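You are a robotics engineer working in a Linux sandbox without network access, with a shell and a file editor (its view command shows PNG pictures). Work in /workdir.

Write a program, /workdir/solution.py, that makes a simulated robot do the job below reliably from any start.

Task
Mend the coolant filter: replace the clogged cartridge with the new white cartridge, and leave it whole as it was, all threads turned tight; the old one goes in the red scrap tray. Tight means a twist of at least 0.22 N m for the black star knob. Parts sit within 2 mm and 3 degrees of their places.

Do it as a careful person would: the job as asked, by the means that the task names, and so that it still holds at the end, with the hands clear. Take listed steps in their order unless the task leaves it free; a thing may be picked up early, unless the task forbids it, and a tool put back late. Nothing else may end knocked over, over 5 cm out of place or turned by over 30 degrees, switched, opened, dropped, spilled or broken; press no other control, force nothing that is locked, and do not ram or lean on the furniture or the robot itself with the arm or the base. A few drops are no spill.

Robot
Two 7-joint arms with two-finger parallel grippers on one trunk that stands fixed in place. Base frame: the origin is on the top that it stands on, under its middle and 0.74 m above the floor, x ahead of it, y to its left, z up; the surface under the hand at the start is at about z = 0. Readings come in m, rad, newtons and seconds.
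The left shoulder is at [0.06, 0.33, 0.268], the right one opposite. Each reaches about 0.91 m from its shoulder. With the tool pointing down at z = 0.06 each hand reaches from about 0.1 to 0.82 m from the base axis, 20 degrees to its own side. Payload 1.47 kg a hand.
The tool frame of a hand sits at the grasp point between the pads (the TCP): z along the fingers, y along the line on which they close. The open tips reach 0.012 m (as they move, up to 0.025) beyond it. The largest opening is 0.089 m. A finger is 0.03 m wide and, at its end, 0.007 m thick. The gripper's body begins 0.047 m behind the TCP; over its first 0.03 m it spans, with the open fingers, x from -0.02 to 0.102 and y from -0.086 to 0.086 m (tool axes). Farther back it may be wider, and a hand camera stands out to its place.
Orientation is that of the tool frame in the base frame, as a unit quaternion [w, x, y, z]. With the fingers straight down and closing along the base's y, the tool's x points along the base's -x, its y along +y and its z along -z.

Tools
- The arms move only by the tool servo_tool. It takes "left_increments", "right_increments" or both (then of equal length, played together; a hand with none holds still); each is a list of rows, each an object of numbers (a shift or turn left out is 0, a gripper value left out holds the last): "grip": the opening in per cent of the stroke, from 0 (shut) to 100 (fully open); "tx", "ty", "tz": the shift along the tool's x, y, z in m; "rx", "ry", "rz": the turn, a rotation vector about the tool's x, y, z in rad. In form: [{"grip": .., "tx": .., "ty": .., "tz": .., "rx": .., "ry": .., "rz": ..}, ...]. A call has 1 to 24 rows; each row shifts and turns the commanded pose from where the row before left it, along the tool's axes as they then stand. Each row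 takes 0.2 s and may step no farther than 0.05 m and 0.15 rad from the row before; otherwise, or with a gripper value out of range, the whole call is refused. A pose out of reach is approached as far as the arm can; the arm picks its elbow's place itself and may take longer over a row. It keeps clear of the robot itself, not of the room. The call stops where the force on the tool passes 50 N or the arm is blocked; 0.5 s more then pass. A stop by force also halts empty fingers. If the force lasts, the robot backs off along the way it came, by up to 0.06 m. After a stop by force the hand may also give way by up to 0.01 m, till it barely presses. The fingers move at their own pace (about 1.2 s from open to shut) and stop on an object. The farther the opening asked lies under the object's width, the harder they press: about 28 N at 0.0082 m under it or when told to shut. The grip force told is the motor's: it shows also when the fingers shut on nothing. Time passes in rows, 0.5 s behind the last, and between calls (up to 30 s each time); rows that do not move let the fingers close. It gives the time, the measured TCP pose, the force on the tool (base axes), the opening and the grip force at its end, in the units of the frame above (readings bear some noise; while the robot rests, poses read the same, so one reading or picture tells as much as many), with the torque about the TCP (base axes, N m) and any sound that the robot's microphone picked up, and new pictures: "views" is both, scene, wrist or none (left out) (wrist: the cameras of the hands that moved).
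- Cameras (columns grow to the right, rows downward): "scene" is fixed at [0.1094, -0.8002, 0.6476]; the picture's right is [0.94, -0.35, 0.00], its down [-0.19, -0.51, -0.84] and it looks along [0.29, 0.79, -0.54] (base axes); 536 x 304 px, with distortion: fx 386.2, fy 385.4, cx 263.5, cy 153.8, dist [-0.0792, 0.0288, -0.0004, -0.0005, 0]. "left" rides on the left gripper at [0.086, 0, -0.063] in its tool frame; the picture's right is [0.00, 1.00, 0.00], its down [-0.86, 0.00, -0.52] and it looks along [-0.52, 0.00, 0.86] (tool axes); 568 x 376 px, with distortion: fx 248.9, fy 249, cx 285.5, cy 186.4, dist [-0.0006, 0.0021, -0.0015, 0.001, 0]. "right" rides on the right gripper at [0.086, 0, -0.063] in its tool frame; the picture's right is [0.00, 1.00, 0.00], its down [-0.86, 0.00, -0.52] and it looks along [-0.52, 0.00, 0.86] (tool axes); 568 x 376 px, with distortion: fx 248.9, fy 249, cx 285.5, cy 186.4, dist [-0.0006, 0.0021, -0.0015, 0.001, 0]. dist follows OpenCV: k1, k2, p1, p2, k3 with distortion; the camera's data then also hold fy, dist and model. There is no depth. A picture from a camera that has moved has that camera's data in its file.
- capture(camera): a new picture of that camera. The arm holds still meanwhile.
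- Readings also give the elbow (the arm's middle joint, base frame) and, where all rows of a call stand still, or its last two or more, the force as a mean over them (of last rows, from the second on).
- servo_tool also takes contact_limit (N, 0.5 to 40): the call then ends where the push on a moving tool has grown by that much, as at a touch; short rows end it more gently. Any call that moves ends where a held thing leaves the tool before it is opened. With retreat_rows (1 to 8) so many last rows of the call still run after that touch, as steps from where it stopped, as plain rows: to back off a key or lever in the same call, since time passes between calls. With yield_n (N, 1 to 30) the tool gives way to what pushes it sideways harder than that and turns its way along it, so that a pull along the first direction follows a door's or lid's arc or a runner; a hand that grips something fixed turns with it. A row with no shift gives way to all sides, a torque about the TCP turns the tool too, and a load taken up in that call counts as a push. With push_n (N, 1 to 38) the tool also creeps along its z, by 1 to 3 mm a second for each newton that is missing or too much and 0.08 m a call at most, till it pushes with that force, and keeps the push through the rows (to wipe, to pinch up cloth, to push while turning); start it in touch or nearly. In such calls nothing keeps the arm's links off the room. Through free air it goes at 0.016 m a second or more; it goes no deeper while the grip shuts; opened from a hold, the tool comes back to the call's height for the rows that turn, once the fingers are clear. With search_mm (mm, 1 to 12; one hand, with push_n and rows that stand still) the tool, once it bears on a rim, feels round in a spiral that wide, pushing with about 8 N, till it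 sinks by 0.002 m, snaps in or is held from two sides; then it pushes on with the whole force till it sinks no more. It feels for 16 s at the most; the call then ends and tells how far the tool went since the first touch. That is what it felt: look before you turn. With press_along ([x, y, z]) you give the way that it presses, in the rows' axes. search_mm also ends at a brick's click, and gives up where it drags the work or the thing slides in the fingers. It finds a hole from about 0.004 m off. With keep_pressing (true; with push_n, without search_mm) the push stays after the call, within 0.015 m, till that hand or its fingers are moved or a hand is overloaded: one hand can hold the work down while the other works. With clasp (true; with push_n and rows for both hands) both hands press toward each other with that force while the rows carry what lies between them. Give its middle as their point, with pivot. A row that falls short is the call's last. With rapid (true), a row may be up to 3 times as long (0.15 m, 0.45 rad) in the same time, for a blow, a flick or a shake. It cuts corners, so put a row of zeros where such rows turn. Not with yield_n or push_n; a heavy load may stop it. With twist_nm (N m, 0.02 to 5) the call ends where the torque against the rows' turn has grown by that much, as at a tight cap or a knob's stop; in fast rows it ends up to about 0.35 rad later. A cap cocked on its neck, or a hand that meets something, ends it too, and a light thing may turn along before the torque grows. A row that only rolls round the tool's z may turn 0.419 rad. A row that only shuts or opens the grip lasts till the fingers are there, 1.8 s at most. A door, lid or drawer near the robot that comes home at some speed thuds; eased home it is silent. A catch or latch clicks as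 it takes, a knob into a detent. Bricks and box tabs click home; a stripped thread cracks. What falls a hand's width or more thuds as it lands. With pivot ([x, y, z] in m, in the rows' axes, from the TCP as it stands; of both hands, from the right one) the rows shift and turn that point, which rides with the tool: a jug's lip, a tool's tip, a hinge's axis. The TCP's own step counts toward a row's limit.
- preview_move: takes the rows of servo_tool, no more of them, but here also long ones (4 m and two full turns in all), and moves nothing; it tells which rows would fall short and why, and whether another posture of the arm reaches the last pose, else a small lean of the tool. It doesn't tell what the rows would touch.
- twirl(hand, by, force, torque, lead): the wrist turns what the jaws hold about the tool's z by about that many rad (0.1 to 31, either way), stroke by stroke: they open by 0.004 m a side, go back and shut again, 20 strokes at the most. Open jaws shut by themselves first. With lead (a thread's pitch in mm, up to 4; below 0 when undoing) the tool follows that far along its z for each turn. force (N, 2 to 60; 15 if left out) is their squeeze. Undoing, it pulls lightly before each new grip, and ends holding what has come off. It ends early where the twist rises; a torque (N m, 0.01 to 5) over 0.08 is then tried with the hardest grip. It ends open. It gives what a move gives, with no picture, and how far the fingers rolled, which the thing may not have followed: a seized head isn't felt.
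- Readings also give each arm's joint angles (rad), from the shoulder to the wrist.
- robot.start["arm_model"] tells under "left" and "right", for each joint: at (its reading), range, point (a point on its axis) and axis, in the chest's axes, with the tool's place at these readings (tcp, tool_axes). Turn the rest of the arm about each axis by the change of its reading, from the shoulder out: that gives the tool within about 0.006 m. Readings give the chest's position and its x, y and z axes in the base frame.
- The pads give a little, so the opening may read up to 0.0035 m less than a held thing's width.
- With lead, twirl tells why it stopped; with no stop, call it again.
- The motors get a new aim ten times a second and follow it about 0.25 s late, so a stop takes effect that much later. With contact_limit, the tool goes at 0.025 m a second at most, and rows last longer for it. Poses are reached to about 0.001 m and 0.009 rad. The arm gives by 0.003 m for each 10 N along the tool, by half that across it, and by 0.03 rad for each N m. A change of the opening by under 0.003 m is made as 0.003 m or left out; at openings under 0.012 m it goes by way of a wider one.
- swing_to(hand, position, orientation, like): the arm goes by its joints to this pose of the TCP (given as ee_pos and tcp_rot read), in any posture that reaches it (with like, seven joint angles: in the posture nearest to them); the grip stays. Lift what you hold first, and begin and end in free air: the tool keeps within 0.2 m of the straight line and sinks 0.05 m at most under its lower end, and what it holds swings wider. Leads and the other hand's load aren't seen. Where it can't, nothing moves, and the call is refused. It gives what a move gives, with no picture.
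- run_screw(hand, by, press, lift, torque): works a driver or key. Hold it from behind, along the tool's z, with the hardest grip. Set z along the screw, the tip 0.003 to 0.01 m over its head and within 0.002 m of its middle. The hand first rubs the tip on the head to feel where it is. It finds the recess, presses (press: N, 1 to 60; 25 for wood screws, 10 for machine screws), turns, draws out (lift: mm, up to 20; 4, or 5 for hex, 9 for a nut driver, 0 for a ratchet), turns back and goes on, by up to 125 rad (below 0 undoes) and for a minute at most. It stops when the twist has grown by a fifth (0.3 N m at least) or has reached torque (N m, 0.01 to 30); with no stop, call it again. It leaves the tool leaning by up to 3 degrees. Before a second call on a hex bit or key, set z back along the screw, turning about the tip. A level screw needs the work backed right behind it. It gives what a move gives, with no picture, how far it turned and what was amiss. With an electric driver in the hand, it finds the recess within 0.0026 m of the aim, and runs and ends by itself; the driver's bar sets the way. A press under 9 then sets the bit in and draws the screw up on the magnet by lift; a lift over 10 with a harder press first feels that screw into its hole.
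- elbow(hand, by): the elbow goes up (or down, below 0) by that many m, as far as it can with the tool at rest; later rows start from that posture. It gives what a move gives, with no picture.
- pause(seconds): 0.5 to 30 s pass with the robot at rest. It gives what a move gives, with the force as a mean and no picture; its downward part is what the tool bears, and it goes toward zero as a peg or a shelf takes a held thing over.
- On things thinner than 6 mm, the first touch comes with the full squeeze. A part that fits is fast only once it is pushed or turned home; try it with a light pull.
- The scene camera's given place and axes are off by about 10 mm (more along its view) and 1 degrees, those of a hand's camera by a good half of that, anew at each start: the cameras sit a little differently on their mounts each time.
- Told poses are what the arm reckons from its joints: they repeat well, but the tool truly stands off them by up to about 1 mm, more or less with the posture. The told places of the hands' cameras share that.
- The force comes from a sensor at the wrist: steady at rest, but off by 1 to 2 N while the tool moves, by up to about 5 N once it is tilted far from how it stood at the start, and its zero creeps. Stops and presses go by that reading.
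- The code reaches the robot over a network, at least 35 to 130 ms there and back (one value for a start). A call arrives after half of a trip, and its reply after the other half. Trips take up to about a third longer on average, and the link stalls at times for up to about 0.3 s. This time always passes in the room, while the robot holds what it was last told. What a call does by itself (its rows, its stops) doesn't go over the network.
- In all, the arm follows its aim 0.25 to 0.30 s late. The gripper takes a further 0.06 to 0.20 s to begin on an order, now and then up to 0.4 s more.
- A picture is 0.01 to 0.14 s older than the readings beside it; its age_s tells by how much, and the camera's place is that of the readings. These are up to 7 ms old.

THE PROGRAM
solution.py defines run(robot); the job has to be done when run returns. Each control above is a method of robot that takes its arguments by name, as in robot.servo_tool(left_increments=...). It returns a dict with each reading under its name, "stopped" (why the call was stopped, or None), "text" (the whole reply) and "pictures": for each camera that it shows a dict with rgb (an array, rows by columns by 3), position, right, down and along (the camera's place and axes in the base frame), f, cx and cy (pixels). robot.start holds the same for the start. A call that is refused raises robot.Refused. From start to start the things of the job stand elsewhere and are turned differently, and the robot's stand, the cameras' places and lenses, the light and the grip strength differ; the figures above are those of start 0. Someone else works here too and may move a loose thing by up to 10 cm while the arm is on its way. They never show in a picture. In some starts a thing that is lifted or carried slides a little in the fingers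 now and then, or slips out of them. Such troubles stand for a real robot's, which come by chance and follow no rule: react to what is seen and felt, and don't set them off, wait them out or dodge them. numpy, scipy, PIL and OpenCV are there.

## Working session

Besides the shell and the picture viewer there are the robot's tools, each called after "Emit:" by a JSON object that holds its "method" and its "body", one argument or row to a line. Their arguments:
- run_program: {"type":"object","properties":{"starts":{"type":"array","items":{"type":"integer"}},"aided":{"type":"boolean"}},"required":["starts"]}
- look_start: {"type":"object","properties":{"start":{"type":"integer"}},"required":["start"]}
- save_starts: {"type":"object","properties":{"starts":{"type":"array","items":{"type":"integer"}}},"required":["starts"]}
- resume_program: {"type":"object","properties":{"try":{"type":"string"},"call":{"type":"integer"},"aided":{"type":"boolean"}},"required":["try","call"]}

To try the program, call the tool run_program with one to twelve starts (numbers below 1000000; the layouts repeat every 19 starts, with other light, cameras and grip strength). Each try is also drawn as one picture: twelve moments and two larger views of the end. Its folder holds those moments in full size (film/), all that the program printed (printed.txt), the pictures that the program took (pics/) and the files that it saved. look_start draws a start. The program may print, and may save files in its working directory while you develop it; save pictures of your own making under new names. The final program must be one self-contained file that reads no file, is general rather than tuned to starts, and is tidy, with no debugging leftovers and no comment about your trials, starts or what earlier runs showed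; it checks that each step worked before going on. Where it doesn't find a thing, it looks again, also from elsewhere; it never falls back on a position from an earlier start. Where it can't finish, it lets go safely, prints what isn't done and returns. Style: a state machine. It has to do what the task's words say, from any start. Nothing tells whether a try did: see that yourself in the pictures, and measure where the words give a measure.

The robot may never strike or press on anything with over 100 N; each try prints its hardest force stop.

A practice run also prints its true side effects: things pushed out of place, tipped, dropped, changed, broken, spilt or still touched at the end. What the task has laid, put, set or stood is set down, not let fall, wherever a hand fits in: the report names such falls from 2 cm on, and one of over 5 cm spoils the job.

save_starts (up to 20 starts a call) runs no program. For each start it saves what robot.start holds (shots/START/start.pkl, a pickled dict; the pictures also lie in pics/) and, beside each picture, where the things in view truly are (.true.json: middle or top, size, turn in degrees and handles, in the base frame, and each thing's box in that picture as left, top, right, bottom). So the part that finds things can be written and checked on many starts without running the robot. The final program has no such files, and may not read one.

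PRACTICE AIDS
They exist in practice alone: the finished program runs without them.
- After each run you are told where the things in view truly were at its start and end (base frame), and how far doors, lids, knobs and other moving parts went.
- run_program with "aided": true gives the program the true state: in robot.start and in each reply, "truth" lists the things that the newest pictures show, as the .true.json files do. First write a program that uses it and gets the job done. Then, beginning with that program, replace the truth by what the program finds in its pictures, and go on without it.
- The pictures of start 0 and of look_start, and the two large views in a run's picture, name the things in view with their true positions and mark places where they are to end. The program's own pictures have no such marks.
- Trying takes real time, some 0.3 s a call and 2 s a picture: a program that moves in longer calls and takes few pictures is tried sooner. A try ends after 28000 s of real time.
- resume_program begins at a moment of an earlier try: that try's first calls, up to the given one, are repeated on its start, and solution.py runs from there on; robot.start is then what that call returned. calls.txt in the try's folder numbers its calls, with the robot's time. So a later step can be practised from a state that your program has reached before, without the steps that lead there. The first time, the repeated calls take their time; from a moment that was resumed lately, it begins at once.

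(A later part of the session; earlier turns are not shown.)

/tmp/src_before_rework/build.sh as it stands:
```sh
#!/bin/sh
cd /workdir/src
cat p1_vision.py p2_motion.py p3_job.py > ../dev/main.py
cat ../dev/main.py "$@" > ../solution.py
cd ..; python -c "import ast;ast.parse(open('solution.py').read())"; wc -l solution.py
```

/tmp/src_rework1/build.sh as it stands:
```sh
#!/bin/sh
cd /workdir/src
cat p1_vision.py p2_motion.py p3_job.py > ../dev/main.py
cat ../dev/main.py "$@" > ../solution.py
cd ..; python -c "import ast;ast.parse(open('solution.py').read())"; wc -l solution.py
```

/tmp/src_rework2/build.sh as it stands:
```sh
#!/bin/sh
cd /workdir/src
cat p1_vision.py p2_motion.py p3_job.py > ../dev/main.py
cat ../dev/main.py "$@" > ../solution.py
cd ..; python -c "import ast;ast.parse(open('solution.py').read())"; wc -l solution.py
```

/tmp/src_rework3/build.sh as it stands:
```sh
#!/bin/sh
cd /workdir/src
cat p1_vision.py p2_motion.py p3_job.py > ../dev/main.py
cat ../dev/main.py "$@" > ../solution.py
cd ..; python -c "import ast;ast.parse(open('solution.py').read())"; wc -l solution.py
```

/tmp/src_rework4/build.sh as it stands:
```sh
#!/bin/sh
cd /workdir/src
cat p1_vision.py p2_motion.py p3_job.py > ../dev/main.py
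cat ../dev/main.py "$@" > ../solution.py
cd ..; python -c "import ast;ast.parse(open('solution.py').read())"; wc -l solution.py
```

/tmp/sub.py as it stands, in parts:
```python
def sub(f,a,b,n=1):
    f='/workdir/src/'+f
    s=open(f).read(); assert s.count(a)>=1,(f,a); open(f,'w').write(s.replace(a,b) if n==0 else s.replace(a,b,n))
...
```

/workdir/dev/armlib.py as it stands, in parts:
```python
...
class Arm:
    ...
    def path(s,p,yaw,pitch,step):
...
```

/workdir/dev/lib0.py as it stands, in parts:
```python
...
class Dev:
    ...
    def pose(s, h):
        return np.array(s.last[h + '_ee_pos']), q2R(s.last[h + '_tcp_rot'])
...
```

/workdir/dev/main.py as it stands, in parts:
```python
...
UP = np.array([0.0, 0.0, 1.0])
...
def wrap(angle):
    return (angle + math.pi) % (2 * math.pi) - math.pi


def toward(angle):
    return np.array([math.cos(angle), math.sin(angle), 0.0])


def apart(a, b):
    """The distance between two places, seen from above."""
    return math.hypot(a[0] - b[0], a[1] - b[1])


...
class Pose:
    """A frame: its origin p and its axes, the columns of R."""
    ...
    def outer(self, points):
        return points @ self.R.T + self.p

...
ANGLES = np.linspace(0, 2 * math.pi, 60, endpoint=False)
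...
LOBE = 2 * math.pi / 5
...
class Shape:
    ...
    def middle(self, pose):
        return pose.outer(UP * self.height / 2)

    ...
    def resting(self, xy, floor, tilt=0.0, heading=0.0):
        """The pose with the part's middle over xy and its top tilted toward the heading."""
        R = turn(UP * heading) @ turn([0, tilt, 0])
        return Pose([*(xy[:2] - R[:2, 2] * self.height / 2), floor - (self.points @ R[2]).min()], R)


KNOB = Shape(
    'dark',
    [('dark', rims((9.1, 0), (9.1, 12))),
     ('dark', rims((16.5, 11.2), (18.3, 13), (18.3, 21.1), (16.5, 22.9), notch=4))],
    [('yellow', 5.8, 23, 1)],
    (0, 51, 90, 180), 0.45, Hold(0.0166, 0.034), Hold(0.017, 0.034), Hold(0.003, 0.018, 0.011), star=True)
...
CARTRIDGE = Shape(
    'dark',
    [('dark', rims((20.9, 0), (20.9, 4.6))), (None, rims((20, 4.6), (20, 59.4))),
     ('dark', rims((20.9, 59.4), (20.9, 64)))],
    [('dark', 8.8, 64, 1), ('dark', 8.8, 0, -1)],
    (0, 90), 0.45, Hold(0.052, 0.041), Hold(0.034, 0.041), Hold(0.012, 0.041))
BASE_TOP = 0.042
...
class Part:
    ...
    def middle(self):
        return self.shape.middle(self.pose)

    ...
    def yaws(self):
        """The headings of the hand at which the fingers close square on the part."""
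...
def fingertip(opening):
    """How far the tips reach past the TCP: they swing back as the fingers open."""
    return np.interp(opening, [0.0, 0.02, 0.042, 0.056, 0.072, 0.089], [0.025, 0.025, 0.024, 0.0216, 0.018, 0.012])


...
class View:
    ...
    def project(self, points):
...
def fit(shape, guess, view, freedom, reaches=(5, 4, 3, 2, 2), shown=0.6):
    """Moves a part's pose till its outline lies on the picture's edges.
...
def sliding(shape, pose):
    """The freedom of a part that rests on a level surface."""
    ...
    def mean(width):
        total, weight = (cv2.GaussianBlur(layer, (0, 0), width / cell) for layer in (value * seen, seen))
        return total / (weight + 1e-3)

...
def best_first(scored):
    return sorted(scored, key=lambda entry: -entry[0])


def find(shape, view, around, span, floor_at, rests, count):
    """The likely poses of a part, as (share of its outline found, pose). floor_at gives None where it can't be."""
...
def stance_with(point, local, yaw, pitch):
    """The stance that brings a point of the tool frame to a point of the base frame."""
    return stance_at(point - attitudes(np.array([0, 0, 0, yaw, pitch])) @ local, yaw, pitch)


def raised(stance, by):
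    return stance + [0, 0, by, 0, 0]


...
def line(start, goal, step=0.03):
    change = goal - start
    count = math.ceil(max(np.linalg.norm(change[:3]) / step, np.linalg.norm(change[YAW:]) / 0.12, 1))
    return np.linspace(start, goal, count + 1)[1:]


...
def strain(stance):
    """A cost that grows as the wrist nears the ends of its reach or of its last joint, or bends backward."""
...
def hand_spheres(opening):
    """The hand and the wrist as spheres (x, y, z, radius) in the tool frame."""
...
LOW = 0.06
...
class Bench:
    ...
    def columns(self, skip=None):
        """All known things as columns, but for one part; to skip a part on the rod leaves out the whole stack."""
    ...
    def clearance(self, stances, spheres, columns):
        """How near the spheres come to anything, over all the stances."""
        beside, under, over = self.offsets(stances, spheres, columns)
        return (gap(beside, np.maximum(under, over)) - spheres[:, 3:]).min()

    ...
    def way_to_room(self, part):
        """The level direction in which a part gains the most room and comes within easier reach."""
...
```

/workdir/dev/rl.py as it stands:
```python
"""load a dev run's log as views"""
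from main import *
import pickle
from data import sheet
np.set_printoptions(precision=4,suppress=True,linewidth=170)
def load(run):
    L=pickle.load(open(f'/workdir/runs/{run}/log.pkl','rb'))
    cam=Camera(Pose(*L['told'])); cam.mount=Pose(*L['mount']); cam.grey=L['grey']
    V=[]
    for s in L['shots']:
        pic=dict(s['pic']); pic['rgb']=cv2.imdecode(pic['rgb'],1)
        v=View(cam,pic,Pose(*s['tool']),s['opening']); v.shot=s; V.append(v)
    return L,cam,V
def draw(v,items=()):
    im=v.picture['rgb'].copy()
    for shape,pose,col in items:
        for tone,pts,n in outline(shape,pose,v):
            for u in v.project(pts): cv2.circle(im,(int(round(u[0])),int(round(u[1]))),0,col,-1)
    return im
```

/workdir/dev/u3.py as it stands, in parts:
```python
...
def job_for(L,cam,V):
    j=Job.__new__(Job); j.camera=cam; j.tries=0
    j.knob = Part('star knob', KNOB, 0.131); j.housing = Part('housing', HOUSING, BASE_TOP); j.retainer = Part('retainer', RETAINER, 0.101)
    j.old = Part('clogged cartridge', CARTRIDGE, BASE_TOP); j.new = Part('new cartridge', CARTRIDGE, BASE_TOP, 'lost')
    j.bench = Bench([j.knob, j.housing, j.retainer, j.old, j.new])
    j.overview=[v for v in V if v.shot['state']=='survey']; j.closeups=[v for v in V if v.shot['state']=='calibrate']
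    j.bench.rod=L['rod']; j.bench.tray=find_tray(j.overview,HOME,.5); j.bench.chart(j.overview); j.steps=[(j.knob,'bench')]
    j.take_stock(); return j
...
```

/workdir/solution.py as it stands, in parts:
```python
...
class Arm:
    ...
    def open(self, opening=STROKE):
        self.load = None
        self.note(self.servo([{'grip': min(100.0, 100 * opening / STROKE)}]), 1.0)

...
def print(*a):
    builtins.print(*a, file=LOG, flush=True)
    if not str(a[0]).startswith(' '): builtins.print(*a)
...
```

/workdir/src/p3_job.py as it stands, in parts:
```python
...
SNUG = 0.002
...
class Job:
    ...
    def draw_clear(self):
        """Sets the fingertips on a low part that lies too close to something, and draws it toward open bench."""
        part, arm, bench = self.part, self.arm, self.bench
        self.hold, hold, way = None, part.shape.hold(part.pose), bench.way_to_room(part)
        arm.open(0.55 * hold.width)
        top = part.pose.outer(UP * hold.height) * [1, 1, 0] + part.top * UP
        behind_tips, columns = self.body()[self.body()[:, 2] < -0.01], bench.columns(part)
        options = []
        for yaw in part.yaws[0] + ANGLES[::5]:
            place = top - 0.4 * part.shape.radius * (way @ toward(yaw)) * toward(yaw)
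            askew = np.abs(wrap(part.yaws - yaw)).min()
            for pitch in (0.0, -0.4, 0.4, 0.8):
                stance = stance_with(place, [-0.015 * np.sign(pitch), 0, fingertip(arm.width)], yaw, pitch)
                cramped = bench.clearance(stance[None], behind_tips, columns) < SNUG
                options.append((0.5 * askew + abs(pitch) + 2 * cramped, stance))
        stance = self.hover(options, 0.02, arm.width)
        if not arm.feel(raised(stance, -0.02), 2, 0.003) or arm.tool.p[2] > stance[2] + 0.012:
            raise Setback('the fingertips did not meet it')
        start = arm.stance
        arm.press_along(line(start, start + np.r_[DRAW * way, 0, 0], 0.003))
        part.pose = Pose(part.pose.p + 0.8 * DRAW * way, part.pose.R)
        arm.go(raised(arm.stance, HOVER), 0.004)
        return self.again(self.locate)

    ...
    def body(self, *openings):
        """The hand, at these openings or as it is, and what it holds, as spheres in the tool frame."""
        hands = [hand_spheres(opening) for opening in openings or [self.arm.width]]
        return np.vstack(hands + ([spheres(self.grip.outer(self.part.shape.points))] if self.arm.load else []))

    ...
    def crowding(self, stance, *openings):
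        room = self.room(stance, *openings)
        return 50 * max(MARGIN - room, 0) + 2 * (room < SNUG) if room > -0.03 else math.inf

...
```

```bash
cd /workdir/runs; for n in 266 267; do echo == $n; awk '/PLANT/{c=0; buf=""} {buf=buf"\n"$0} END{print buf}' 035_start$n/full.txt | grep -v "recover\|^ locate\|travel\|on_rod" | cut -c1-150 | head -50; done
```

```text
== 266

PLANT 6 t 875 d 0.062 z 0.014 tilt 50
 plant       star knob         t   875 cpu  0.2 [ 0.271 -0.088  0.249 -4.073 -0.449] w 0.0883 j [0.8, -0.5, -0.2, 2.5, 0.4, 1.2, 1.4]
    ranked 1.61 [ 0.269 -0.072  0.014] tilt 50.2 err [0.7, -0.1, 0.3] true tilt 50
 search      star knob         t   900 cpu 20.2 [ 0.266 -0.081  0.24  -4.359  0.35 ] w 0.0883 j [0.7, -0.4, 0.4, 2.3, -0.2, 1.4, 2.3]
      hover [ 0.263 -0.081  0.031 -2.125  0.5  ] room -28
    spot #62 [ 0.269 -0.072  0.014] tilt 49.3 err [1.2, 0.5, 0.3] true tilt 50 share 0.84
      hover [ 0.256 -0.075  0.062 -3.158 -0.4  ] room -10
 draw_clear  star knob         t   938 cpu  0.1 [ 0.256 -0.075  0.148 -3.153 -0.401] w 0.0188 j [1.2, -0.2, -0.4, 2.4, 0.2, 1.2, 0.7]
star knob: the fingertips did not meet it
    ranked 1.47 [ 0.269 -0.072  0.014] tilt 50.3 err [1.0, 0.2, 0.4] true tilt 50
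 search      star knob         t   969 cpu 22.4 [ 0.269 -0.071  0.24  -4.45   0.349] w 0.0887 j [0.4, -0.3, 0.6, 2.3, -0.1, 1.4, 2.3]
      hover [ 0.263 -0.081  0.031 -2.121  0.5  ] room -28
    spot #66 [ 0.269 -0.072  0.014] tilt 49.0 err [1.5, 0.4, 0.5] true tilt 50 share 0.83
      hover [ 0.263 -0.067  0.062 -4.201 -0.4  ] room -10
    DRAW star knob [ 0.269 -0.072  0.014] hand [34.2, -11.1]
 draw_clear  star knob         t  1025 cpu  0.1 [ 0.306 -0.082  0.104 -4.207 -0.394] w 0.0184 j [0.8, -0.2, -0.2, 2.7, 0.6, 0.7, 1.2]
      hover [ 0.3   -0.09   0.032 -2.107  0.26 ] room -6
    spot #67 NONE true [0.274, -0.074, 0.014] tilt 51 
star knob: it is not where it was expected
    ranked 1.61 [ 0.274 -0.074  0.014] tilt 50.5 err [0.5, -0.1, 0.4] true tilt 51
 search      star knob         t  1063 cpu 21.1 [ 0.304 -0.083  0.24  -4.449  0.349] w 0.0887 j [0.1, -0.3, 0.7, 2.3, -0.1, 1.3, 2.2]
      hover [ 0.273 -0.085  0.031 -1.728  0.5  ] room -25
    spot #71 [ 0.275 -0.074  0.014] tilt 50.0 err [0.8, 0.2, 0.3] true tilt 51 share 0.90
      hover [ 0.273 -0.085  0.031 -1.699  0.5  ] room -25
 grasp       star knob         t  1103 cpu  0.0 [ 0.274 -0.086  0.068 -1.7    0.498] w 0.0604 j [1.6, -0.4, -0.8, 3.0, 0.8, 0.0, -1.5]
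star knob: the fingers met something on the way down
    ranked 1.54 [ 0.275 -0.074  0.014] tilt 50.7 err [0.5, 0.1, 0.3] true tilt 51
 search      star knob         t  1132 cpu 22.7 [ 0.275 -0.074  0.24  -4.469  0.347] w 0.0887 j [0.7, -0.3, 0.3, 2.3, -0.2, 1.4, 2.4]
      hover [ 0.271 -0.07   0.063 -1.196  0.4  ] room -6
    DRAW star knob [ 0.275 -0.074  0.014] hand [34.2, -11.1]
 draw_clear  star knob         t  1182 cpu  0.1 [ 0.314 -0.086  0.102 -1.196  0.399] w 0.0184 j [1.2, -0.3, -0.6, 2.7, 0.5, 0.6, -1.7]
      hover [ 0.308 -0.093  0.032 -4.861 -0.26 ] room 2
    spot #75 [ 0.284 -0.076  0.015] tilt 50.6 err [0.6, -1.4, 1.2] true tilt 51 share 0.75
      hover [ 0.286 -0.084  0.033 -4.458 -0.26 ] room -11
    spot #76 [ 0.284 -0.076  0.016] tilt 50.7 err [0.5, -0.8, 1.5] true tilt 51 share 0.75
      hover [ 0.286 -0.083  0.062 -1.27   0.8  ] room 6
    DRAW star knob [ 0.284 -0.076  0.016] hand [34.2, -11.1]
 draw_clear  star knob         t  1224 cpu  0.1 [ 0.329 -0.097  0.09  -1.272  0.801] w 0.0192 j [1.0, -0.1, -0.7, 2.7, 1.1, 0.9, -2.5]
      hover [ 0.321 -0.097  0.032 -1.27   0.5  ] room 14
    spot #77 [ 0.284 -0.074  0.015] tilt 50.1 err [0.6, 1.1, 0.5] true tilt 51 share 0.84
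      hover [ 0.285 -0.082  0.032 -1.345  0.26 ] room -13
    spot #78 [ 0.283 -0.074  0.015] tilt 49.6 err [0.4, 1.0, 0.6] true tilt 51 share 0.93
      hover [ 0.285 -0.082  0.061 -1.325  0.8  ] room 5
    DRAW star knob [ 0.283 -0.074  0.015] hand [34.2, -11.1]
 draw_clear  star knob         t  1250 cpu  0.1 [ 0.328 -0.094  0.084 -1.327  0.8  ] w 0.0188 j [0.8, -0.0, -0.4, 2.7, 1.2, 0.9, -2.5]
      hover [ 0.321 -0.099  0.03  -1.325  0.8  ] room 15
    spot #79 [ 0.282 -0.067  0.015] tilt 49.7 err [0.9, 0.8, 0.8] true tilt 51 share 0.82
      hover [ 0.283 -0.075  0.032 -1.38   0.26 ] room -19
    spot #80 [ 0.282 -0.067  0.015] tilt 49.4 err [0.8, 1.1, 1.0] true tilt 51 share 0.91
== 267

PLANT 6 t 468 d 0.061 z 0.012 tilt 0
 plant       star knob         t   468 cpu  0.2 [ 0.278 -0.025  0.251 -3.265 -0.449] w 0.0889 j [-0.0, -0.1, 0.7, 2.1, 0.4, 1.5, 0.7]
    ranked 1.35 [ 0.265 -0.022  0.011] tilt 0.0 err [-0.6, 0.4, -0.6] true tilt 0
 search      star knob         t   490 cpu 18.5 [ 0.268 -0.024  0.24  -4.267  0.351] w 0.0889 j [0.1, -0.3, 0.9, 2.2, -0.0, 1.3, 2.1]
      hover [ 0.265 -0.022  0.031 -3.81   0.   ] room -13
    spot #40 [ 0.266 -0.022  0.011] tilt 0.0 err [-0.5, 0.4, -0.6] true tilt 0 share 0.55
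      hover [ 0.255 -0.017  0.052 -3.566 -0.4  ] room -13
 draw_clear  star knob         t   524 cpu  0.1 [ 0.255 -0.018  0.145 -3.571 -0.406] w 0.0185 j [0.6, -0.1, 0.2, 2.4, 0.5, 1.0, 0.9]
star knob: the fingertips did not meet it
    ranked 1.22 [ 0.266 -0.022  0.011] tilt 0.0 err [-0.4, 0.0, -0.6] true tilt 0
 search      star knob         t   552 cpu 19.8 [ 0.266 -0.022  0.24  -4.357  0.35 ] w 0.0884 j [0.1, -0.3, 1.0, 2.2, -0.1, 1.4, 2.2]
      hover [ 0.266 -0.022  0.031 -3.77   0.   ] room -13
    spot #44 [ 0.265 -0.022  0.011] tilt 0.0 err [-0.5, 0.3, -0.6] true tilt 0 share 0.55
      hover [ 0.255 -0.023  0.052 -3.043 -0.4  ] room -15
 draw_clear  star knob         t   588 cpu  0.1 [ 0.255 -0.022  0.149 -3.042 -0.399] w 0.0185 j [0.6, -0.0, 0.3, 2.3, 0.3, 1.2, 0.6]
star knob: the fingertips did not meet it
    ranked 1.05 [ 0.266 -0.022  0.011] tilt 0.0 err [0.0, 0.3, -0.6] true tilt 0
    ranked 1.11 [ 0.265 -0.021  0.011] tilt 0.0 err [-0.8, 0.6, -0.5] true tilt 0
    ranked 1.11 [ 0.265 -0.021  0.011] tilt 0.0 err [-0.8, 0.6, -0.5] true tilt 0
    ranked 1.16 [ 0.266 -0.021  0.011] tilt 0.0 err [-0.4, 1.2, -0.6] true tilt 0
    ranked 1.16 [ 0.266 -0.021  0.011] tilt 0.0 err [-0.4, 1.2, -0.6] true tilt 0
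    ranked 1.16 [ 0.266 -0.021  0.011] tilt 0.0 err [-0.4, 1.2, -0.6] true tilt 0
 search      star knob         t   882 cpu 769.0 [ 0.25  -0.62   0.26  -6.433  0.351] w 0.0884 j [-1.7, -0.3, 0.7, 2.2, -0.0, 1.4, 2.3]
      hover [ 0.26  -0.011  0.052 -4.173 -0.4  ] room -17
 draw_clear  star knob         t   927 cpu  0.1 [ 0.26  -0.011  0.147 -4.17  -0.404] w 0.0191 j [0.3, -0.3, 0.5, 2.6, 0.7, 0.8, 1.3]
star knob: the fingertips did not meet it
    ranked 1.01 [0.056 0.052 0.018] tilt 89.8 err [-210.2, 74.3, 6.3] true tilt 0
    ranked 1.13 [0.064 0.059 0.018] tilt 90.2 err [-202.1, 81.3, 6.4] true tilt 0
    ranked 1.14 [0.064 0.059 0.018] tilt 90.2 err [-202.1, 81.3, 6.4] true tilt 0
    ranked 1.07 [ 0.266 -0.022  0.011] tilt 0.0 err [-0.4, 0.3, -0.6] true tilt 0
    ranked 1.07 [ 0.266 -0.022  0.011] tilt 0.0 err [-0.4, 0.3, -0.6] true tilt 0
    ranked 1.07 [ 0.266 -0.022  0.011] tilt 0.0 err [-0.4, 0.3, -0.6] true tilt 0
 search      star knob         t  1215 cpu 638.8 [ 0.25  -0.62   0.26  -6.23   0.349] w 0.0884 j [-1.3, -0.3, 0.4, 2.2, -0.2, 1.4, 2.2]
      hover [ 0.266 -0.022  0.031 -3.809  0.   ] room -13
    spot #83 [ 0.266 -0.022  0.011] tilt 0.0 err [-0.4, 0.2, -0.6] true tilt 0 share 0.56
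      hover [ 0.266 -0.022  0.031 -3.751  0.   ] room -13
 grasp       star knob         t  1263 cpu  0.0 [ 0.266 -0.022  0.062 -3.755 -0.004] w 0.0596 j [0.5, -0.0, 0.5, 2.6, 0.0, 0.5, 1.6]
star knob: the fingers met something on the way down
    ranked 0.91 [0.054 0.054 0.018] tilt 90.0 err [-212.1, 75.9, 6.3] true tilt 0
    ranked 1.11 [0.064 0.06  0.014] tilt 50.7 err [-202.1, 82.2, 2.3] true tilt 0
    ranked 1.12 [0.064 0.06  0.014] tilt 50.7 err [-202.1, 82.2, 2.3] true tilt 0
    ranked 0.98 [0.065 0.013 0.018] tilt 90.5 err [-200.5, 34.6, 6.3] true tilt 0
    ranked 0.98 [0.065 0.013 0.018] tilt 90.5 err [-200.5, 34.6, 6.3] true tilt 0
    ranked 0.98 [0.065 0.013 0.018] tilt 90.5 err [-200.5, 34.6, 6.3] true tilt 0
 search      star knob         t  1549 cpu 676.2 [ 0.25  -0.62   0.26  -6.332  0.35 ] w 0.0884 j [-1.7, -0.3, 0.7, 2.2, -0.0, 1.4, 2.2]
      no reach [ 0.07  0.02  0.03 -1.84 -0.5 ] right hand would fall short: row 24 (row 24: the arm would meet the robot's body; short by 0.074 m and 
      no reach [ 0.07  0.02  0.03 -1.84 -0.26] right hand would fall short: row 24 (row 24: the arm would meet the robot's body; short by 0.078 m and 
      no reach [0.07 0.02 0.03 1.3  0.5 ] right hand would fall short: row 24 (row 24: the arm would meet the robot's body; short by 0.073 m and 0.0 r
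      no reach [0.07 0.02 0.03 1.3  0.26] right hand would fall short: row 24 (row 24: the arm would meet the robot's body; short by 0.078 m and 0.0 r
```

```bash
cd /workdir/dev; cat > w9.py <<'E'
import pickle,glob,os,numpy as np,collections
NAMES = {'star knob': 'black star knob', 'housing': 'blue filter housing', 'retainer': 'yellow retainer', 'clogged cartridge': 'clogged cartridge', 'new cartridge': 'white cartridge'}
rows=[]
for r in sorted(glob.glob('../runs/0[123]*_start*')):
    b=os.path.basename(r)
    if b[:3]=='035' or not os.path.exists(r+'/log.pkl'): continue
    try: L=pickle.load(open(r+'/log.pkl','rb'))
    except Exception: continue
    if 'rod' not in L or L['rod'] is None: continue
    txt=open(r+'/solution.py').read(); kind='plant' if 'def plant' in txt else 'forced' if 'class Trial' in txt else 'nat'
    seen=set()
    for s in L['shots']:
        if s['state']!='search': continue
        for t in s['truth']:
            if t['name']==NAMES[s['part']]:
                k=(s['part'],round(t['centre'][0],2),round(t['centre'][1],2))
                if k in seen: continue
                seen.add(k); rows.append((kind,b,s['part'],np.hypot(*(np.array(t['centre'][:2])-L['rod'][:2])),t['centre'][2],t['tilt']))
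for kind in('nat','forced'):
    for p in NAMES:
        X=[x for x in rows if x[0]==kind and x[2]==p]
        print(kind,p,len(X),'near:',[(x[1][:3]+x[1][9:],round(x[3],3),x[4],x[5]) for x in X if x[3]<.08])
E
python w9.py
```

```text
nat star knob 2 near: []
nat housing 2 near: []
nat retainer 4 near: []
nat clogged cartridge 0 near: []
nat new cartridge 3 near: []
forced star knob 48 near: [('02762', np.float64(0.044), 0.071, 109), ('030223', np.float64(0.001), 0.15, 0), ('031229', np.float64(0.016), 0.143, 0), ('034254', np.float64(0.063), 0.017, 90), ('034255', np.float64(0.0), 0.15, 0)]
forced housing 43 near: [('02265', np.float64(0.004), 0.1, 9), ('033251', np.float64(0.001), 0.092, 3)]
forced retainer 69 near: [('033251', np.float64(0.0), 0.112, 0)]
forced clogged cartridge 13 near: [('033248', np.float64(0.074), 0.047, 60)]
forced new cartridge 30 near: [('033245', np.float64(0.005), 0.085, 0), ('033250', np.float64(0.006), 0.085, 0)]
```

```bash
cd /workdir/dev; cat > w7.py <<'E'
from u3 import *
rng=np.random.default_rng(1)
def opts(j,part,pitches,mode,sh):
    hold,way=part.shape.hold(part.pose),j.bench.way_to_room(part)
    width=0.55*hold.width
    top = part.pose.outer(UP * hold.height) * [1, 1, 0] + part.top * UP
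    options=[]; body=hand_spheres(width); wrist=body[body[:,2]<-0.01]; col=j.bench.columns(part)
    tall=col[col[:,4]>LOW]
    for yaw in part.yaws[0] + ANGLES[::5]:
        behind = top - sh * part.shape.radius * (way @ toward(yaw)) * toward(yaw)
        askew = np.abs(wrap(part.yaws - yaw)).min()
        for pitch in pitches:
            tip = [-0.015 * np.sign(pitch), 0, fingertip(width)]
            st=stance_with(behind, tip, yaw, pitch)
            hard=j.bench.clearance(line(raised(st,.14),st,.02),body,tall)
            c={'none':0,'up':j.bench.clearance(st[None],wrist,col)<SNUG,'hard':hard<0}[mode]
            options.append((0.5 * askew + abs(pitch)+2*c, st,askew,hard))
    sc=sorted(((c+j.crowding(st,width)+strain(st),j.room(st,width),st,a,up) for c,st,a,up in options),key=lambda e:e[0])
    return sc[0]
res={}
for run in ['034_start254','024_start61','034_start258']:
    L,cam,V=load(run); j=job_for(L,cam,V); j.arm=type('A',(),dict(load=None))
    j.old.place='tray'; j.old.pose=CARTRIDGE.resting(j.bench.tray.p,0.004); j.new.place='rod'; j.new.pose=Pose(j.bench.rod+BASE_TOP*UP)
    part=j.knob; j.steps=[(part,'rod')]
    for k in range(20):
        a=rng.uniform(0,6.28); d=rng.uniform(.058,.072); rest=rng.choice([51,90,180,0])
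        part.place='bench'; part.pose=KNOB.resting(j.bench.rod+d*toward(a),0,math.radians(rest),rng.uniform(0,6.28))
        for name,p,e,sh in (('old',(0,.4,.8),'none',.4),('up',(0,.4,.8),'up',.4),('hard',(0,.4,.8),'hard',.4),('hard-',(0,-.4,.4,.8),'hard',.4),('hard0',(0,.4,.8),'hard',0),('hard-0',(0,-.4,.4,.8),'hard',0)):
            c,room,st,askew,up=opts(j,part,p,e,sh); res.setdefault(name,[]).append((up,askew,st[4]))
for n,r in res.items(): r=np.array(r); print(n,np.mean(r[:,0]<0),np.mean(r[:,0]<-.005),np.mean(r[:,1]>.6),[int(np.sum(np.abs(r[:,2]-p)<.01)) for p in(0,-.4,.4,.8)])
E
python w7.py; cd ../runs; grep -h "DRAW" -A3 0[23]*/full.txt | grep -c DRAW
```

```text
old 0.8666666666666667 0.75 0.05 [55, 0, 1, 4]
up 0.0 0.0 0.1 [3, 0, 21, 36]
hard 0.0 0.0 0.08333333333333333 [3, 0, 31, 26]
hard- 0.0 0.0 0.08333333333333333 [3, 31, 12, 14]
hard0 0.0 0.0 0.13333333333333333 [5, 0, 30, 25]
hard-0 0.0 0.0 0.18333333333333332 [5, 34, 8, 13]
61
```

```bash
cd /workdir; python - <<'E'
exec(open('/tmp/sub.py').read())
sub(J,"""        behind_tips, columns = self.body()[self.body()[:, 2] < -0.01], bench.columns(part)
""","""        tall = np.array([column for column in bench.columns(part) if column[4] > LOW])
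""")
sub(J,"""            for pitch in (0.0, -0.4, 0.4, 0.8):
                stance = stance_with(place, [-0.015 * np.sign(pitch), 0, fingertip(arm.width)], yaw, pitch)
                cramped = bench.clearance(stance[None], behind_tips, columns) < SNUG
                options.append((0.5 * askew + abs(pitch) + 2 * cramped, stance))
""","""            for pitch in (0.0, 0.4, 0.8):
                stance = stance_with(place, [-0.015 * bool(pitch), 0, fingertip(arm.width)], yaw, pitch)
                cramped = bench.clearance(line(raised(stance, 0.14), stance, 0.02), self.body(), tall) < SNUG
                options.append((0.5 * askew + pitch + 2 * cramped, stance))
""")
E
src/build.sh; cd dev; cat > w10.py <<'E'
from u3 import *
ims=[]
for run,i0 in(('035_start269',23),('035_start271',23),('035_start268',94)):
    L,cam,V=load(run); j=job_for(L,cam,V)
    for i in range(i0,i0+7):
        v=V[i]; t=[t for t in v.shot['truth'] if t['name']=='black star knob']
        if not t: print(run,i,'unseen'); continue
        c=np.array(t[0]['centre']); out=[]
        for floor in(0,.008):
            f=find(KNOB,v,c,.03,lambda p:floor,(0,),3); f=[x for x in f if apart(KNOB.middle(x[1]),c)<.012]
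            g=best_first(fit(KNOB,KNOB.resting(c,floor,0,h),v,sliding(KNOB,KNOB.resting(c,floor))) for h in np.arange(4)*LOBE/4)[0]
            out.append('%.2f/%.2f'%(f[0][0] if f else 0,g[0]))
        u=v.project(c[None])[0].astype(int); im=np.pad(v.picture['rgb'],((60,60),(60,60),(0,0)))[max(u[1],0):u[1]+120,max(u[0],0):u[0]+120]
        if im.shape[:2]==(120,120): ims.append(cv2.resize(im,(180,180)))
        print(run,i,v.shot['state'],out)
ims+=[np.zeros_like(ims[0])]*(-len(ims)%6)
cv2.imwrite('/tmp/a.png',np.vstack([np.hstack(ims[k:k+6]) for k in range(0,len(ims),6)])[:,:,::-1])
E
python w10.py
```

```text
1648 solution.py
035_start269 23 search ['0.65/0.65', '0.77/0.77']
035_start269 24 search ['0.00/0.54', '0.59/0.59']
035_start269 25 search ['0.00/0.61', '0.00/0.69']
035_start269 26 search ['0.75/0.74', '0.76/0.77']
035_start269 27 search ['0.75/0.77', '0.75/0.80']
035_start269 28 search ['0.64/0.63', '0.68/0.68']
035_start269 29 search ['0.66/0.67', '0.70/0.71']
035_start271 23 search ['0.40/0.49', '0.50/0.54']
035_start271 24 search ['0.58/0.58', '0.63/0.63']
035_start271 25 search ['0.63/0.63', '0.64/0.64']
035_start271 26 search ['0.48/0.49', '0.54/0.57']
035_start271 27 search ['0.58/0.59', '0.62/0.62']
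035_start271 28 search ['0.75/0.77', '0.61/0.79']
035_start271 29 search ['0.76/0.77', '0.80/0.81']
035_start268 94 search ['0.61/0.63', '0.73/0.73']
035_start268 95 search ['0.49/0.58', '0.67/0.67']
035_start268 96 search ['0.55/0.55', '0.63/0.63']
035_start268 97 search ['0.63/0.64', '0.59/0.59']
035_start268 98 search ['0.70/0.71', '0.74/0.75']
035_start268 99 search ['0.00/0.60', '0.59/0.64']
035_start268 100 search ['0.59/0.59', '0.59/0.64']
```

View /tmp/a.png

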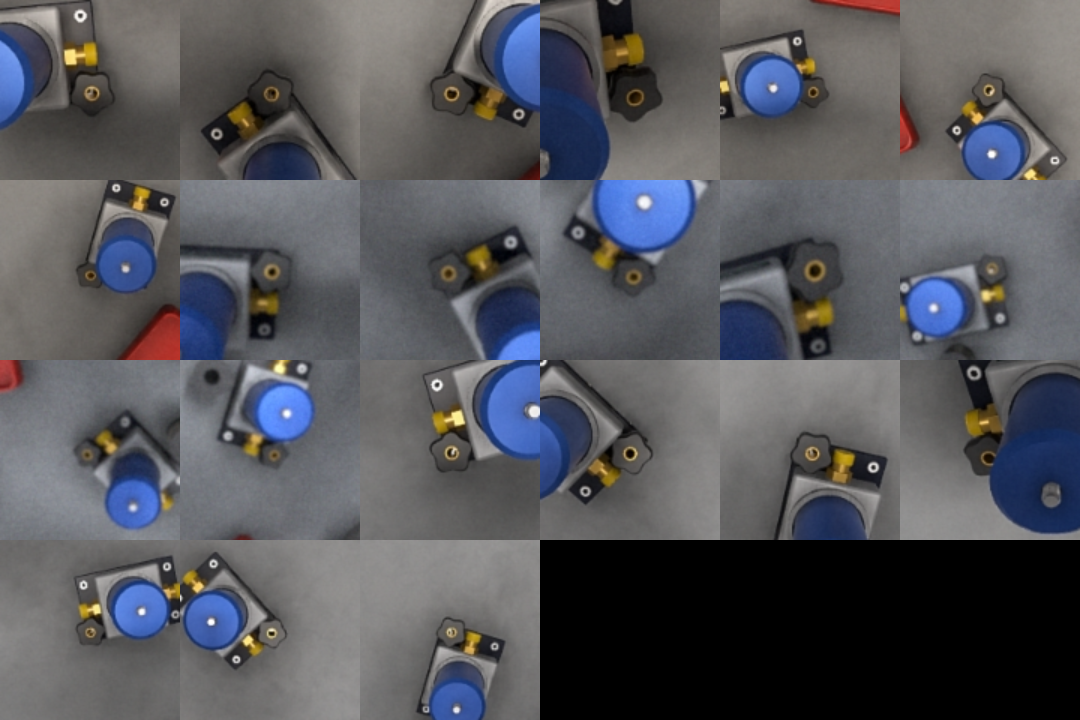

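```bash
cd /workdir; src/build.sh; awk 'length>120' solution.py; grep -n "def draw_clear" -A26 solution.py; python -m pyflakes solution.py 2>&1 | head; grep -n -i "dev only\|truth\|pickle\|open(.*txt" solution.py; cd dev; python smoke.py | tail -3; cp ../solution.py /tmp/solution_v3.py; cp -r ../src /tmp/src_rework5
```

```text
1648 solution.py
1127:    def draw_clear(self):
1128-        """Sets the fingertips on a low part that lies too close to something, and draws it toward open bench."""
1129-        part, arm, bench = self.part, self.arm, self.bench
1130-        self.hold, hold, way = None, part.shape.hold(part.pose), bench.way_to_room(part)
1131-        arm.open(0.55 * hold.width)
1132-        top = part.pose.outer(UP * hold.height) * [1, 1, 0] + part.top * UP
1133-        tall = np.array([column for column in bench.columns(part) if column[4] > LOW])
1134-        options = []
1135-        for yaw in part.yaws[0] + ANGLES[::5]:
1136-            place = top - 0.4 * part.shape.radius * (way @ toward(yaw)) * toward(yaw)
1137-            askew = np.abs(wrap(part.yaws - yaw)).min()
1138-            for pitch in (0.0, 0.4, 0.8):
1139-                stance = stance_with(place, [-0.015 * bool(pitch), 0, fingertip(arm.width)], yaw, pitch)
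1140-                cramped = bench.clearance(line(raised(stance, 0.14), stance, 0.02), self.body(), tall) < SNUG
1141-                options.append((0.5 * askew + pitch + 2 * cramped, stance))
1142-        stance = self.hover(options, 0.02, arm.width)
1143-        if not arm.feel(raised(stance, -0.02), 2, 0.003) or arm.tool.p[2] > stance[2] + 0.012:
1144-            raise Setback('the fingertips did not meet it')
1145-        start = arm.stance
1146-        arm.press_along(line(start, start + np.r_[DRAW * way, 0, 0], 0.003))
1147-        part.pose = Pose(part.pose.p + 0.8 * DRAW * way, part.pose.R)
1148-        arm.go(raised(arm.stance, HOVER), 0.004)
1149-        return self.again(self.locate)
1150-
1151-    def grasp(self):
1152-        part = self.part
1153-        self.reach_round(part)
python3.13: No module named pyflakes
retainer 180 grasp pitch 0.0 release 1.03 -> rest 121 121 hover cpu 0.1
clogged cartridge 0 grasp pitch 0.0 release 0.0 -> rest 0 0 hover cpu 0.1
clogged cartridge 90 grasp pitch 0.0 release 1.13 -> rest 0 0 hover cpu 0.0
```

Emit:
{"method": "run_program", "body": {
  "starts": [300,301,302,303,304,305,306,307,308,309,310,311]
}}

```text
start 300: the program ran to its end; ended at 727 s after 233 calls; force stops 0; side effects: none; picture: runs/036_start300/film.png
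truly, at the start (base frame, m): white cartridge middle [0.369, -0.164, 0.032], turned -96.0 degrees; blue filter housing middle [0.26, -0.1, 0.087], turned -90.0 degrees; black star knob middle [0.26, -0.1, 0.143], turned -90.0 degrees; scrap top [0.363, 0.135, 0.004], turned -98.0 degrees; red scrap tray middle [0.363, 0.135, 0.018], turned -98.0 degrees; leaflet middle [0.586, -0.195, 0.133], turned -99.0 degrees
truly, at the end (base frame, m): white cartridge middle [0.26, -0.1, 0.074], turned -60.0 degrees; blue filter housing middle [0.26, -0.099, 0.087], turned -90.0 degrees; black star knob middle [0.26, -0.1, 0.142], turned -121.0 degrees; clogged cartridge middle [0.364, 0.135, 0.036], turned -72.0 degrees; scrap top [0.363, 0.135, 0.004], turned -98.0 degrees; leaflet middle [0.586, -0.195, 0.133], turned -99.0 degrees
Done: the new cartridge is in, the knob is tight and the clogged cartridge is in the tray.

start 301: the program ran to its end; ended at 755 s after 245 calls; force stops 0; side effects: none; picture: runs/036_start301/film.png
truly, at the start (base frame, m): white cartridge middle [0.366, 0.0, 0.032], turned -83.0 degrees; blue filter housing middle [0.26, -0.05, 0.087], turned -90.0 degrees; black star knob middle [0.26, -0.05, 0.143], turned -90.0 degrees; scrap top [0.273, 0.248, 0.004], turned -52.0 degrees; leaflet middle [0.628, -0.147, 0.133], turned -109.0 degrees; red scrap tray middle [0.273, 0.248, 0.018], turned -52.0 degrees
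truly, at the end (base frame, m): white cartridge middle [0.26, -0.05, 0.074], turned -84.0 degrees; blue filter housing middle [0.261, -0.05, 0.087], turned -91.0 degrees; black star knob middle [0.26, -0.05, 0.142], turned -129.0 degrees; clogged cartridge middle [0.275, 0.246, 0.036], turned -72.0 degrees; scrap top [0.273, 0.248, 0.004], turned -52.0 degrees
Done: the new cartridge is in, the knob is tight and the clogged cartridge is in the tray.

start 302: the program ran to its end; ended at 750 s after 240 calls; force stops 0; side effects: none; picture: runs/036_start302/film.png
truly, at the start (base frame, m): white cartridge middle [0.189, -0.167, 0.032], turned 46.0 degrees; blue filter housing middle [0.26, 0.0, 0.087], turned -90.0 degrees; black star knob middle [0.26, 0.0, 0.143], turned -90.0 degrees; scrap top [0.235, 0.165, 0.004], turned -91.0 degrees; red scrap tray middle [0.235, 0.165, 0.018], turned -91.0 degrees; leaflet middle [0.631, 0.03, 0.133], turned -86.0 degrees
truly, at the end (base frame, m): blue filter housing middle [0.26, 0.0, 0.087], turned -91.0 degrees; black star knob middle [0.26, 0.0, 0.142], turned -133.0 degrees; clogged cartridge middle [0.239, 0.165, 0.036], turned -90.0 degrees; scrap top [0.235, 0.165, 0.004], turned -91.0 degrees; red scrap tray middle [0.235, 0.165, 0.018], turned -91.0 degrees
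housing: it slipped out of the fingers
Done: the new cartridge is in, the knob is tight and the clogged cartridge is in the tray.

start 303: the program ran to its end; ended at 809 s after 264 calls; force stops 0; side effects: none; picture: runs/036_start303/film.png
truly, at the start (base frame, m): white cartridge middle [0.025, -0.19, 0.032], turned -69.0 degrees; blue filter housing middle [0.21, 0.0, 0.087], turned -90.0 degrees; black star knob middle [0.21, 0.0, 0.143], turned -90.0 degrees; scrap top [0.284, 0.251, 0.004], turned -115.0 degrees; leaflet middle [0.507, -0.139, 0.133], turned -91.0 degrees; red scrap tray middle [0.284, 0.251, 0.018], turned -115.0 degrees
truly, at the end (base frame, m): blue filter housing middle [0.209, 0.0, 0.087], turned -91.0 degrees; black star knob middle [0.21, 0.0, 0.142], turned -141.0 degrees; clogged cartridge middle [0.285, 0.25, 0.036], turned -90.0 degrees; scrap top [0.284, 0.251, 0.004], turned -115.0 degrees; leaflet middle [0.507, -0.139, 0.133], turned -91.0 degrees
Done: the new cartridge is in, the knob is tight and the clogged cartridge is in the tray.

start 304: the program ran to its end; ended at 751 s after 237 calls; force stops 0; side effects: none; picture: runs/036_start304/film.png
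truly, at the start (base frame, m): white cartridge middle [0.13, -0.182, 0.032], turned -103.0 degrees; blue filter housing middle [0.21, -0.05, 0.087], turned -90.0 degrees; black star knob middle [0.21, -0.05, 0.143], turned -90.0 degrees; scrap top [0.309, 0.129, 0.004], turned -104.0 degrees; leaflet middle [0.578, -0.14, 0.133], turned -86.0 degrees; red scrap tray middle [0.309, 0.129, 0.018], turned -104.0 degrees
truly, at the end (base frame, m): blue filter housing middle [0.21, -0.049, 0.087], turned -90.0 degrees; black star knob middle [0.21, -0.05, 0.142], turned -135.0 degrees; clogged cartridge middle [0.312, 0.13, 0.036], turned -90.0 degrees; scrap top [0.309, 0.129, 0.004], turned -104.0 degrees; red scrap tray middle [0.309, 0.129, 0.018], turned -104.0 degrees
Done: the new cartridge is in, the knob is tight and the clogged cartridge is in the tray.

start 305: the program ran to its end; ended at 766 s after 242 calls; force stops 0; side effects: none; picture: runs/036_start305/film.png
truly, at the start (base frame, m): white cartridge middle [0.084, 0.04, 0.032], turned -68.0 degrees; blue filter housing middle [0.21, 0.0, 0.087], turned -90.0 degrees; black star knob middle [0.21, 0.0, 0.143], turned -90.0 degrees; scrap top [0.294, 0.18, 0.004], turned -75.0 degrees; leaflet middle [0.514, -0.098, 0.133], turned -95.0 degrees; red scrap tray middle [0.294, 0.18, 0.018], turned -75.0 degrees
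truly, at the end (base frame, m): blue filter housing middle [0.209, 0.0, 0.087], turned -90.0 degrees; black star knob middle [0.21, 0.0, 0.142], turned -124.0 degrees; clogged cartridge middle [0.293, 0.181, 0.036], turned -90.0 degrees; scrap top [0.294, 0.18, 0.004], turned -75.0 degrees; red scrap tray middle [0.294, 0.18, 0.018], turned -75.0 degrees; leaflet middle [0.514, -0.098, 0.133], turned -95.0 degrees
Done: the new cartridge is in, the knob is tight and the clogged cartridge is in the tray.

start 306: the program ran to its end; ended at 748 s after 238 calls; force stops 0; side effects: none; picture: runs/036_start306/film.png
truly, at the start (base frame, m): white cartridge middle [0.26, -0.307, 0.032], turned -78.0 degrees; blue filter housing middle [0.26, -0.05, 0.087], turned -90.0 degrees; black star knob middle [0.26, -0.05, 0.143], turned -90.0 degrees; scrap top [0.245, 0.246, 0.004], turned -125.0 degrees; leaflet middle [0.552, -0.049, 0.133], turned -78.0 degrees; red scrap tray middle [0.245, 0.246, 0.018], turned -125.0 degrees
truly, at the end (base frame, m): blue filter housing middle [0.259, -0.05, 0.087], turned -91.0 degrees; black star knob middle [0.26, -0.05, 0.142], turned -109.0 degrees; clogged cartridge middle [0.245, 0.246, 0.036], turned -72.0 degrees; scrap top [0.245, 0.246, 0.004], turned -125.0 degrees; leaflet middle [0.552, -0.049, 0.133], turned -78.0 degrees
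Done: the new cartridge is in, the knob is tight and the clogged cartridge is in the tray.

start 307: the program ran to its end; ended at 741 s after 254 calls; force stops 0; side effects: none; picture: runs/036_start307/film.png
truly, at the start (base frame, m): white cartridge middle [0.152, -0.206, 0.032], turned -123.0 degrees; blue filter housing middle [0.26, -0.05, 0.087], turned -90.0 degrees; black star knob middle [0.26, -0.05, 0.143], turned -90.0 degrees; scrap top [0.158, 0.122, 0.004], turned -111.0 degrees; red scrap tray middle [0.158, 0.122, 0.018], turned -111.0 degrees; leaflet middle [0.605, -0.063, 0.133], turned -111.0 degrees
truly, at the end (base frame, m): blue filter housing middle [0.26, -0.05, 0.087], turned -90.0 degrees; black star knob middle [0.26, -0.05, 0.142], turned -130.0 degrees; clogged cartridge middle [0.161, 0.121, 0.036], turned -54.0 degrees; scrap top [0.158, 0.122, 0.004], turned -111.0 degrees; red scrap tray middle [0.158, 0.122, 0.018], turned -111.0 degrees; leaflet middle [0.605, -0.063, 0.133], turned -111.0 degrees
Done: the new cartridge is in, the knob is tight and the clogged cartridge is in the tray.

start 308: the program ran to its end; ended at 740 s after 239 calls; force stops 0; side effects: none; picture: runs/036_start308/film.png
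truly, at the start (base frame, m): white cartridge middle [0.22, -0.274, 0.032], turned -176.0 degrees; blue filter housing middle [0.26, -0.15, 0.087], turned -90.0 degrees; black star knob middle [0.26, -0.15, 0.143], turned -90.0 degrees; scrap top [0.306, 0.047, 0.004], turned -122.0 degrees; leaflet middle [0.549, -0.056, 0.133], turned -97.0 degrees; red scrap tray middle [0.306, 0.047, 0.018], turned -122.0 degrees
truly, at the end (base frame, m): white cartridge middle [0.26, -0.15, 0.074], turned -140.0 degrees; blue filter housing middle [0.26, -0.15, 0.087], turned -90.0 degrees; black star knob middle [0.26, -0.15, 0.142], turned -139.0 degrees; clogged cartridge middle [0.306, 0.045, 0.036], turned -72.0 degrees; scrap top [0.306, 0.047, 0.004], turned -122.0 degrees; leaflet middle [0.549, -0.056, 0.133], turned -97.0 degrees; red scrap tray middle [0.306, 0.047, 0.018], turned -122.0 degrees
Done: the new cartridge is in, the knob is tight and the clogged cartridge is in the tray.

start 309: the program ran to its end; ended at 770 s after 247 calls; force stops 0; side effects: none; picture: runs/036_start309/film.png
truly, at the start (base frame, m): white cartridge middle [0.282, -0.161, 0.032], turned -173.0 degrees; blue filter housing middle [0.21, -0.15, 0.087], turned -90.0 degrees; black star knob middle [0.21, -0.15, 0.143], turned -90.0 degrees; scrap top [0.173, 0.123, 0.004], turned -124.0 degrees; leaflet middle [0.482, -0.186, 0.133], turned -71.0 degrees
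truly, at the end (base frame, m): white cartridge middle [0.21, -0.15, 0.074], turned 7.0 degrees; blue filter housing middle [0.21, -0.15, 0.087], turned -86.0 degrees; black star knob middle [0.21, -0.15, 0.142], turned -101.0 degrees; clogged cartridge middle [0.175, 0.12, 0.036], turned -55.0 degrees; leaflet middle [0.482, -0.186, 0.133], turned -71.0 degrees
Done: the new cartridge is in, the knob is tight and the clogged cartridge is in the tray.

start 310: the program ran to its end; ended at 926 s after 343 calls; force stops 0; side effects: none; picture: runs/036_start310/film.png
truly, at the start (base frame, m): white cartridge middle [0.327, -0.203, 0.032], turned 91.0 degrees; blue filter housing middle [0.26, -0.05, 0.087], turned -90.0 degrees; black star knob middle [0.26, -0.05, 0.143], turned -90.0 degrees; scrap top [0.216, 0.19, 0.004], turned -53.0 degrees; leaflet middle [0.56, 0.078, 0.133], turned -109.0 degrees; red scrap tray middle [0.216, 0.19, 0.018], turned -53.0 degrees
truly, at the end (base frame, m): white cartridge middle [0.26, -0.05, 0.074], turned -10.0 degrees; blue filter housing middle [0.26, -0.049, 0.087], turned -90.0 degrees; black star knob middle [0.26, -0.05, 0.142], turned -134.0 degrees; clogged cartridge middle [0.214, 0.19, 0.036], turned -72.0 degrees; scrap top [0.216, 0.19, 0.004], turned -53.0 degrees; leaflet middle [0.56, 0.078, 0.133], turned -109.0 degrees; red scrap tray middle [0.216, 0.19, 0.018], turned -53.0 degrees
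retainer: it slipped out of the fingers
new cartridge: it slipped out of the fingers
new cartridge: it slipped out of the fingers
Done: the new cartridge is in, the knob is tight and the clogged cartridge is in the tray.

start 311: the program ran to its end; ended at 880 s after 301 calls; force stops 0; side effects: none; picture: runs/036_start311/film.png
truly, at the start (base frame, m): white cartridge middle [0.24, -0.295, 0.032], turned 111.0 degrees; blue filter housing middle [0.26, -0.15, 0.087], turned -90.0 degrees; black star knob middle [0.26, -0.15, 0.143], turned -90.0 degrees; scrap top [0.148, 0.119, 0.004], turned -96.0 degrees; leaflet middle [0.535, -0.171, 0.133], turned -110.0 degrees; red scrap tray middle [0.148, 0.119, 0.018], turned -96.0 degrees
truly, at the end (base frame, m): blue filter housing middle [0.26, -0.15, 0.087], turned -96.0 degrees; black star knob middle [0.26, -0.15, 0.142], turned 88.0 degrees; clogged cartridge middle [0.15, 0.12, 0.036], turned -55.0 degrees; scrap top [0.148, 0.119, 0.004], turned -96.0 degrees; leaflet middle [0.535, -0.171, 0.133], turned -110.0 degrees
star knob: it slipped out of the fingers
Done: the new cartridge is in, the knob is tight and the clogged cartridge is in the tray.
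```

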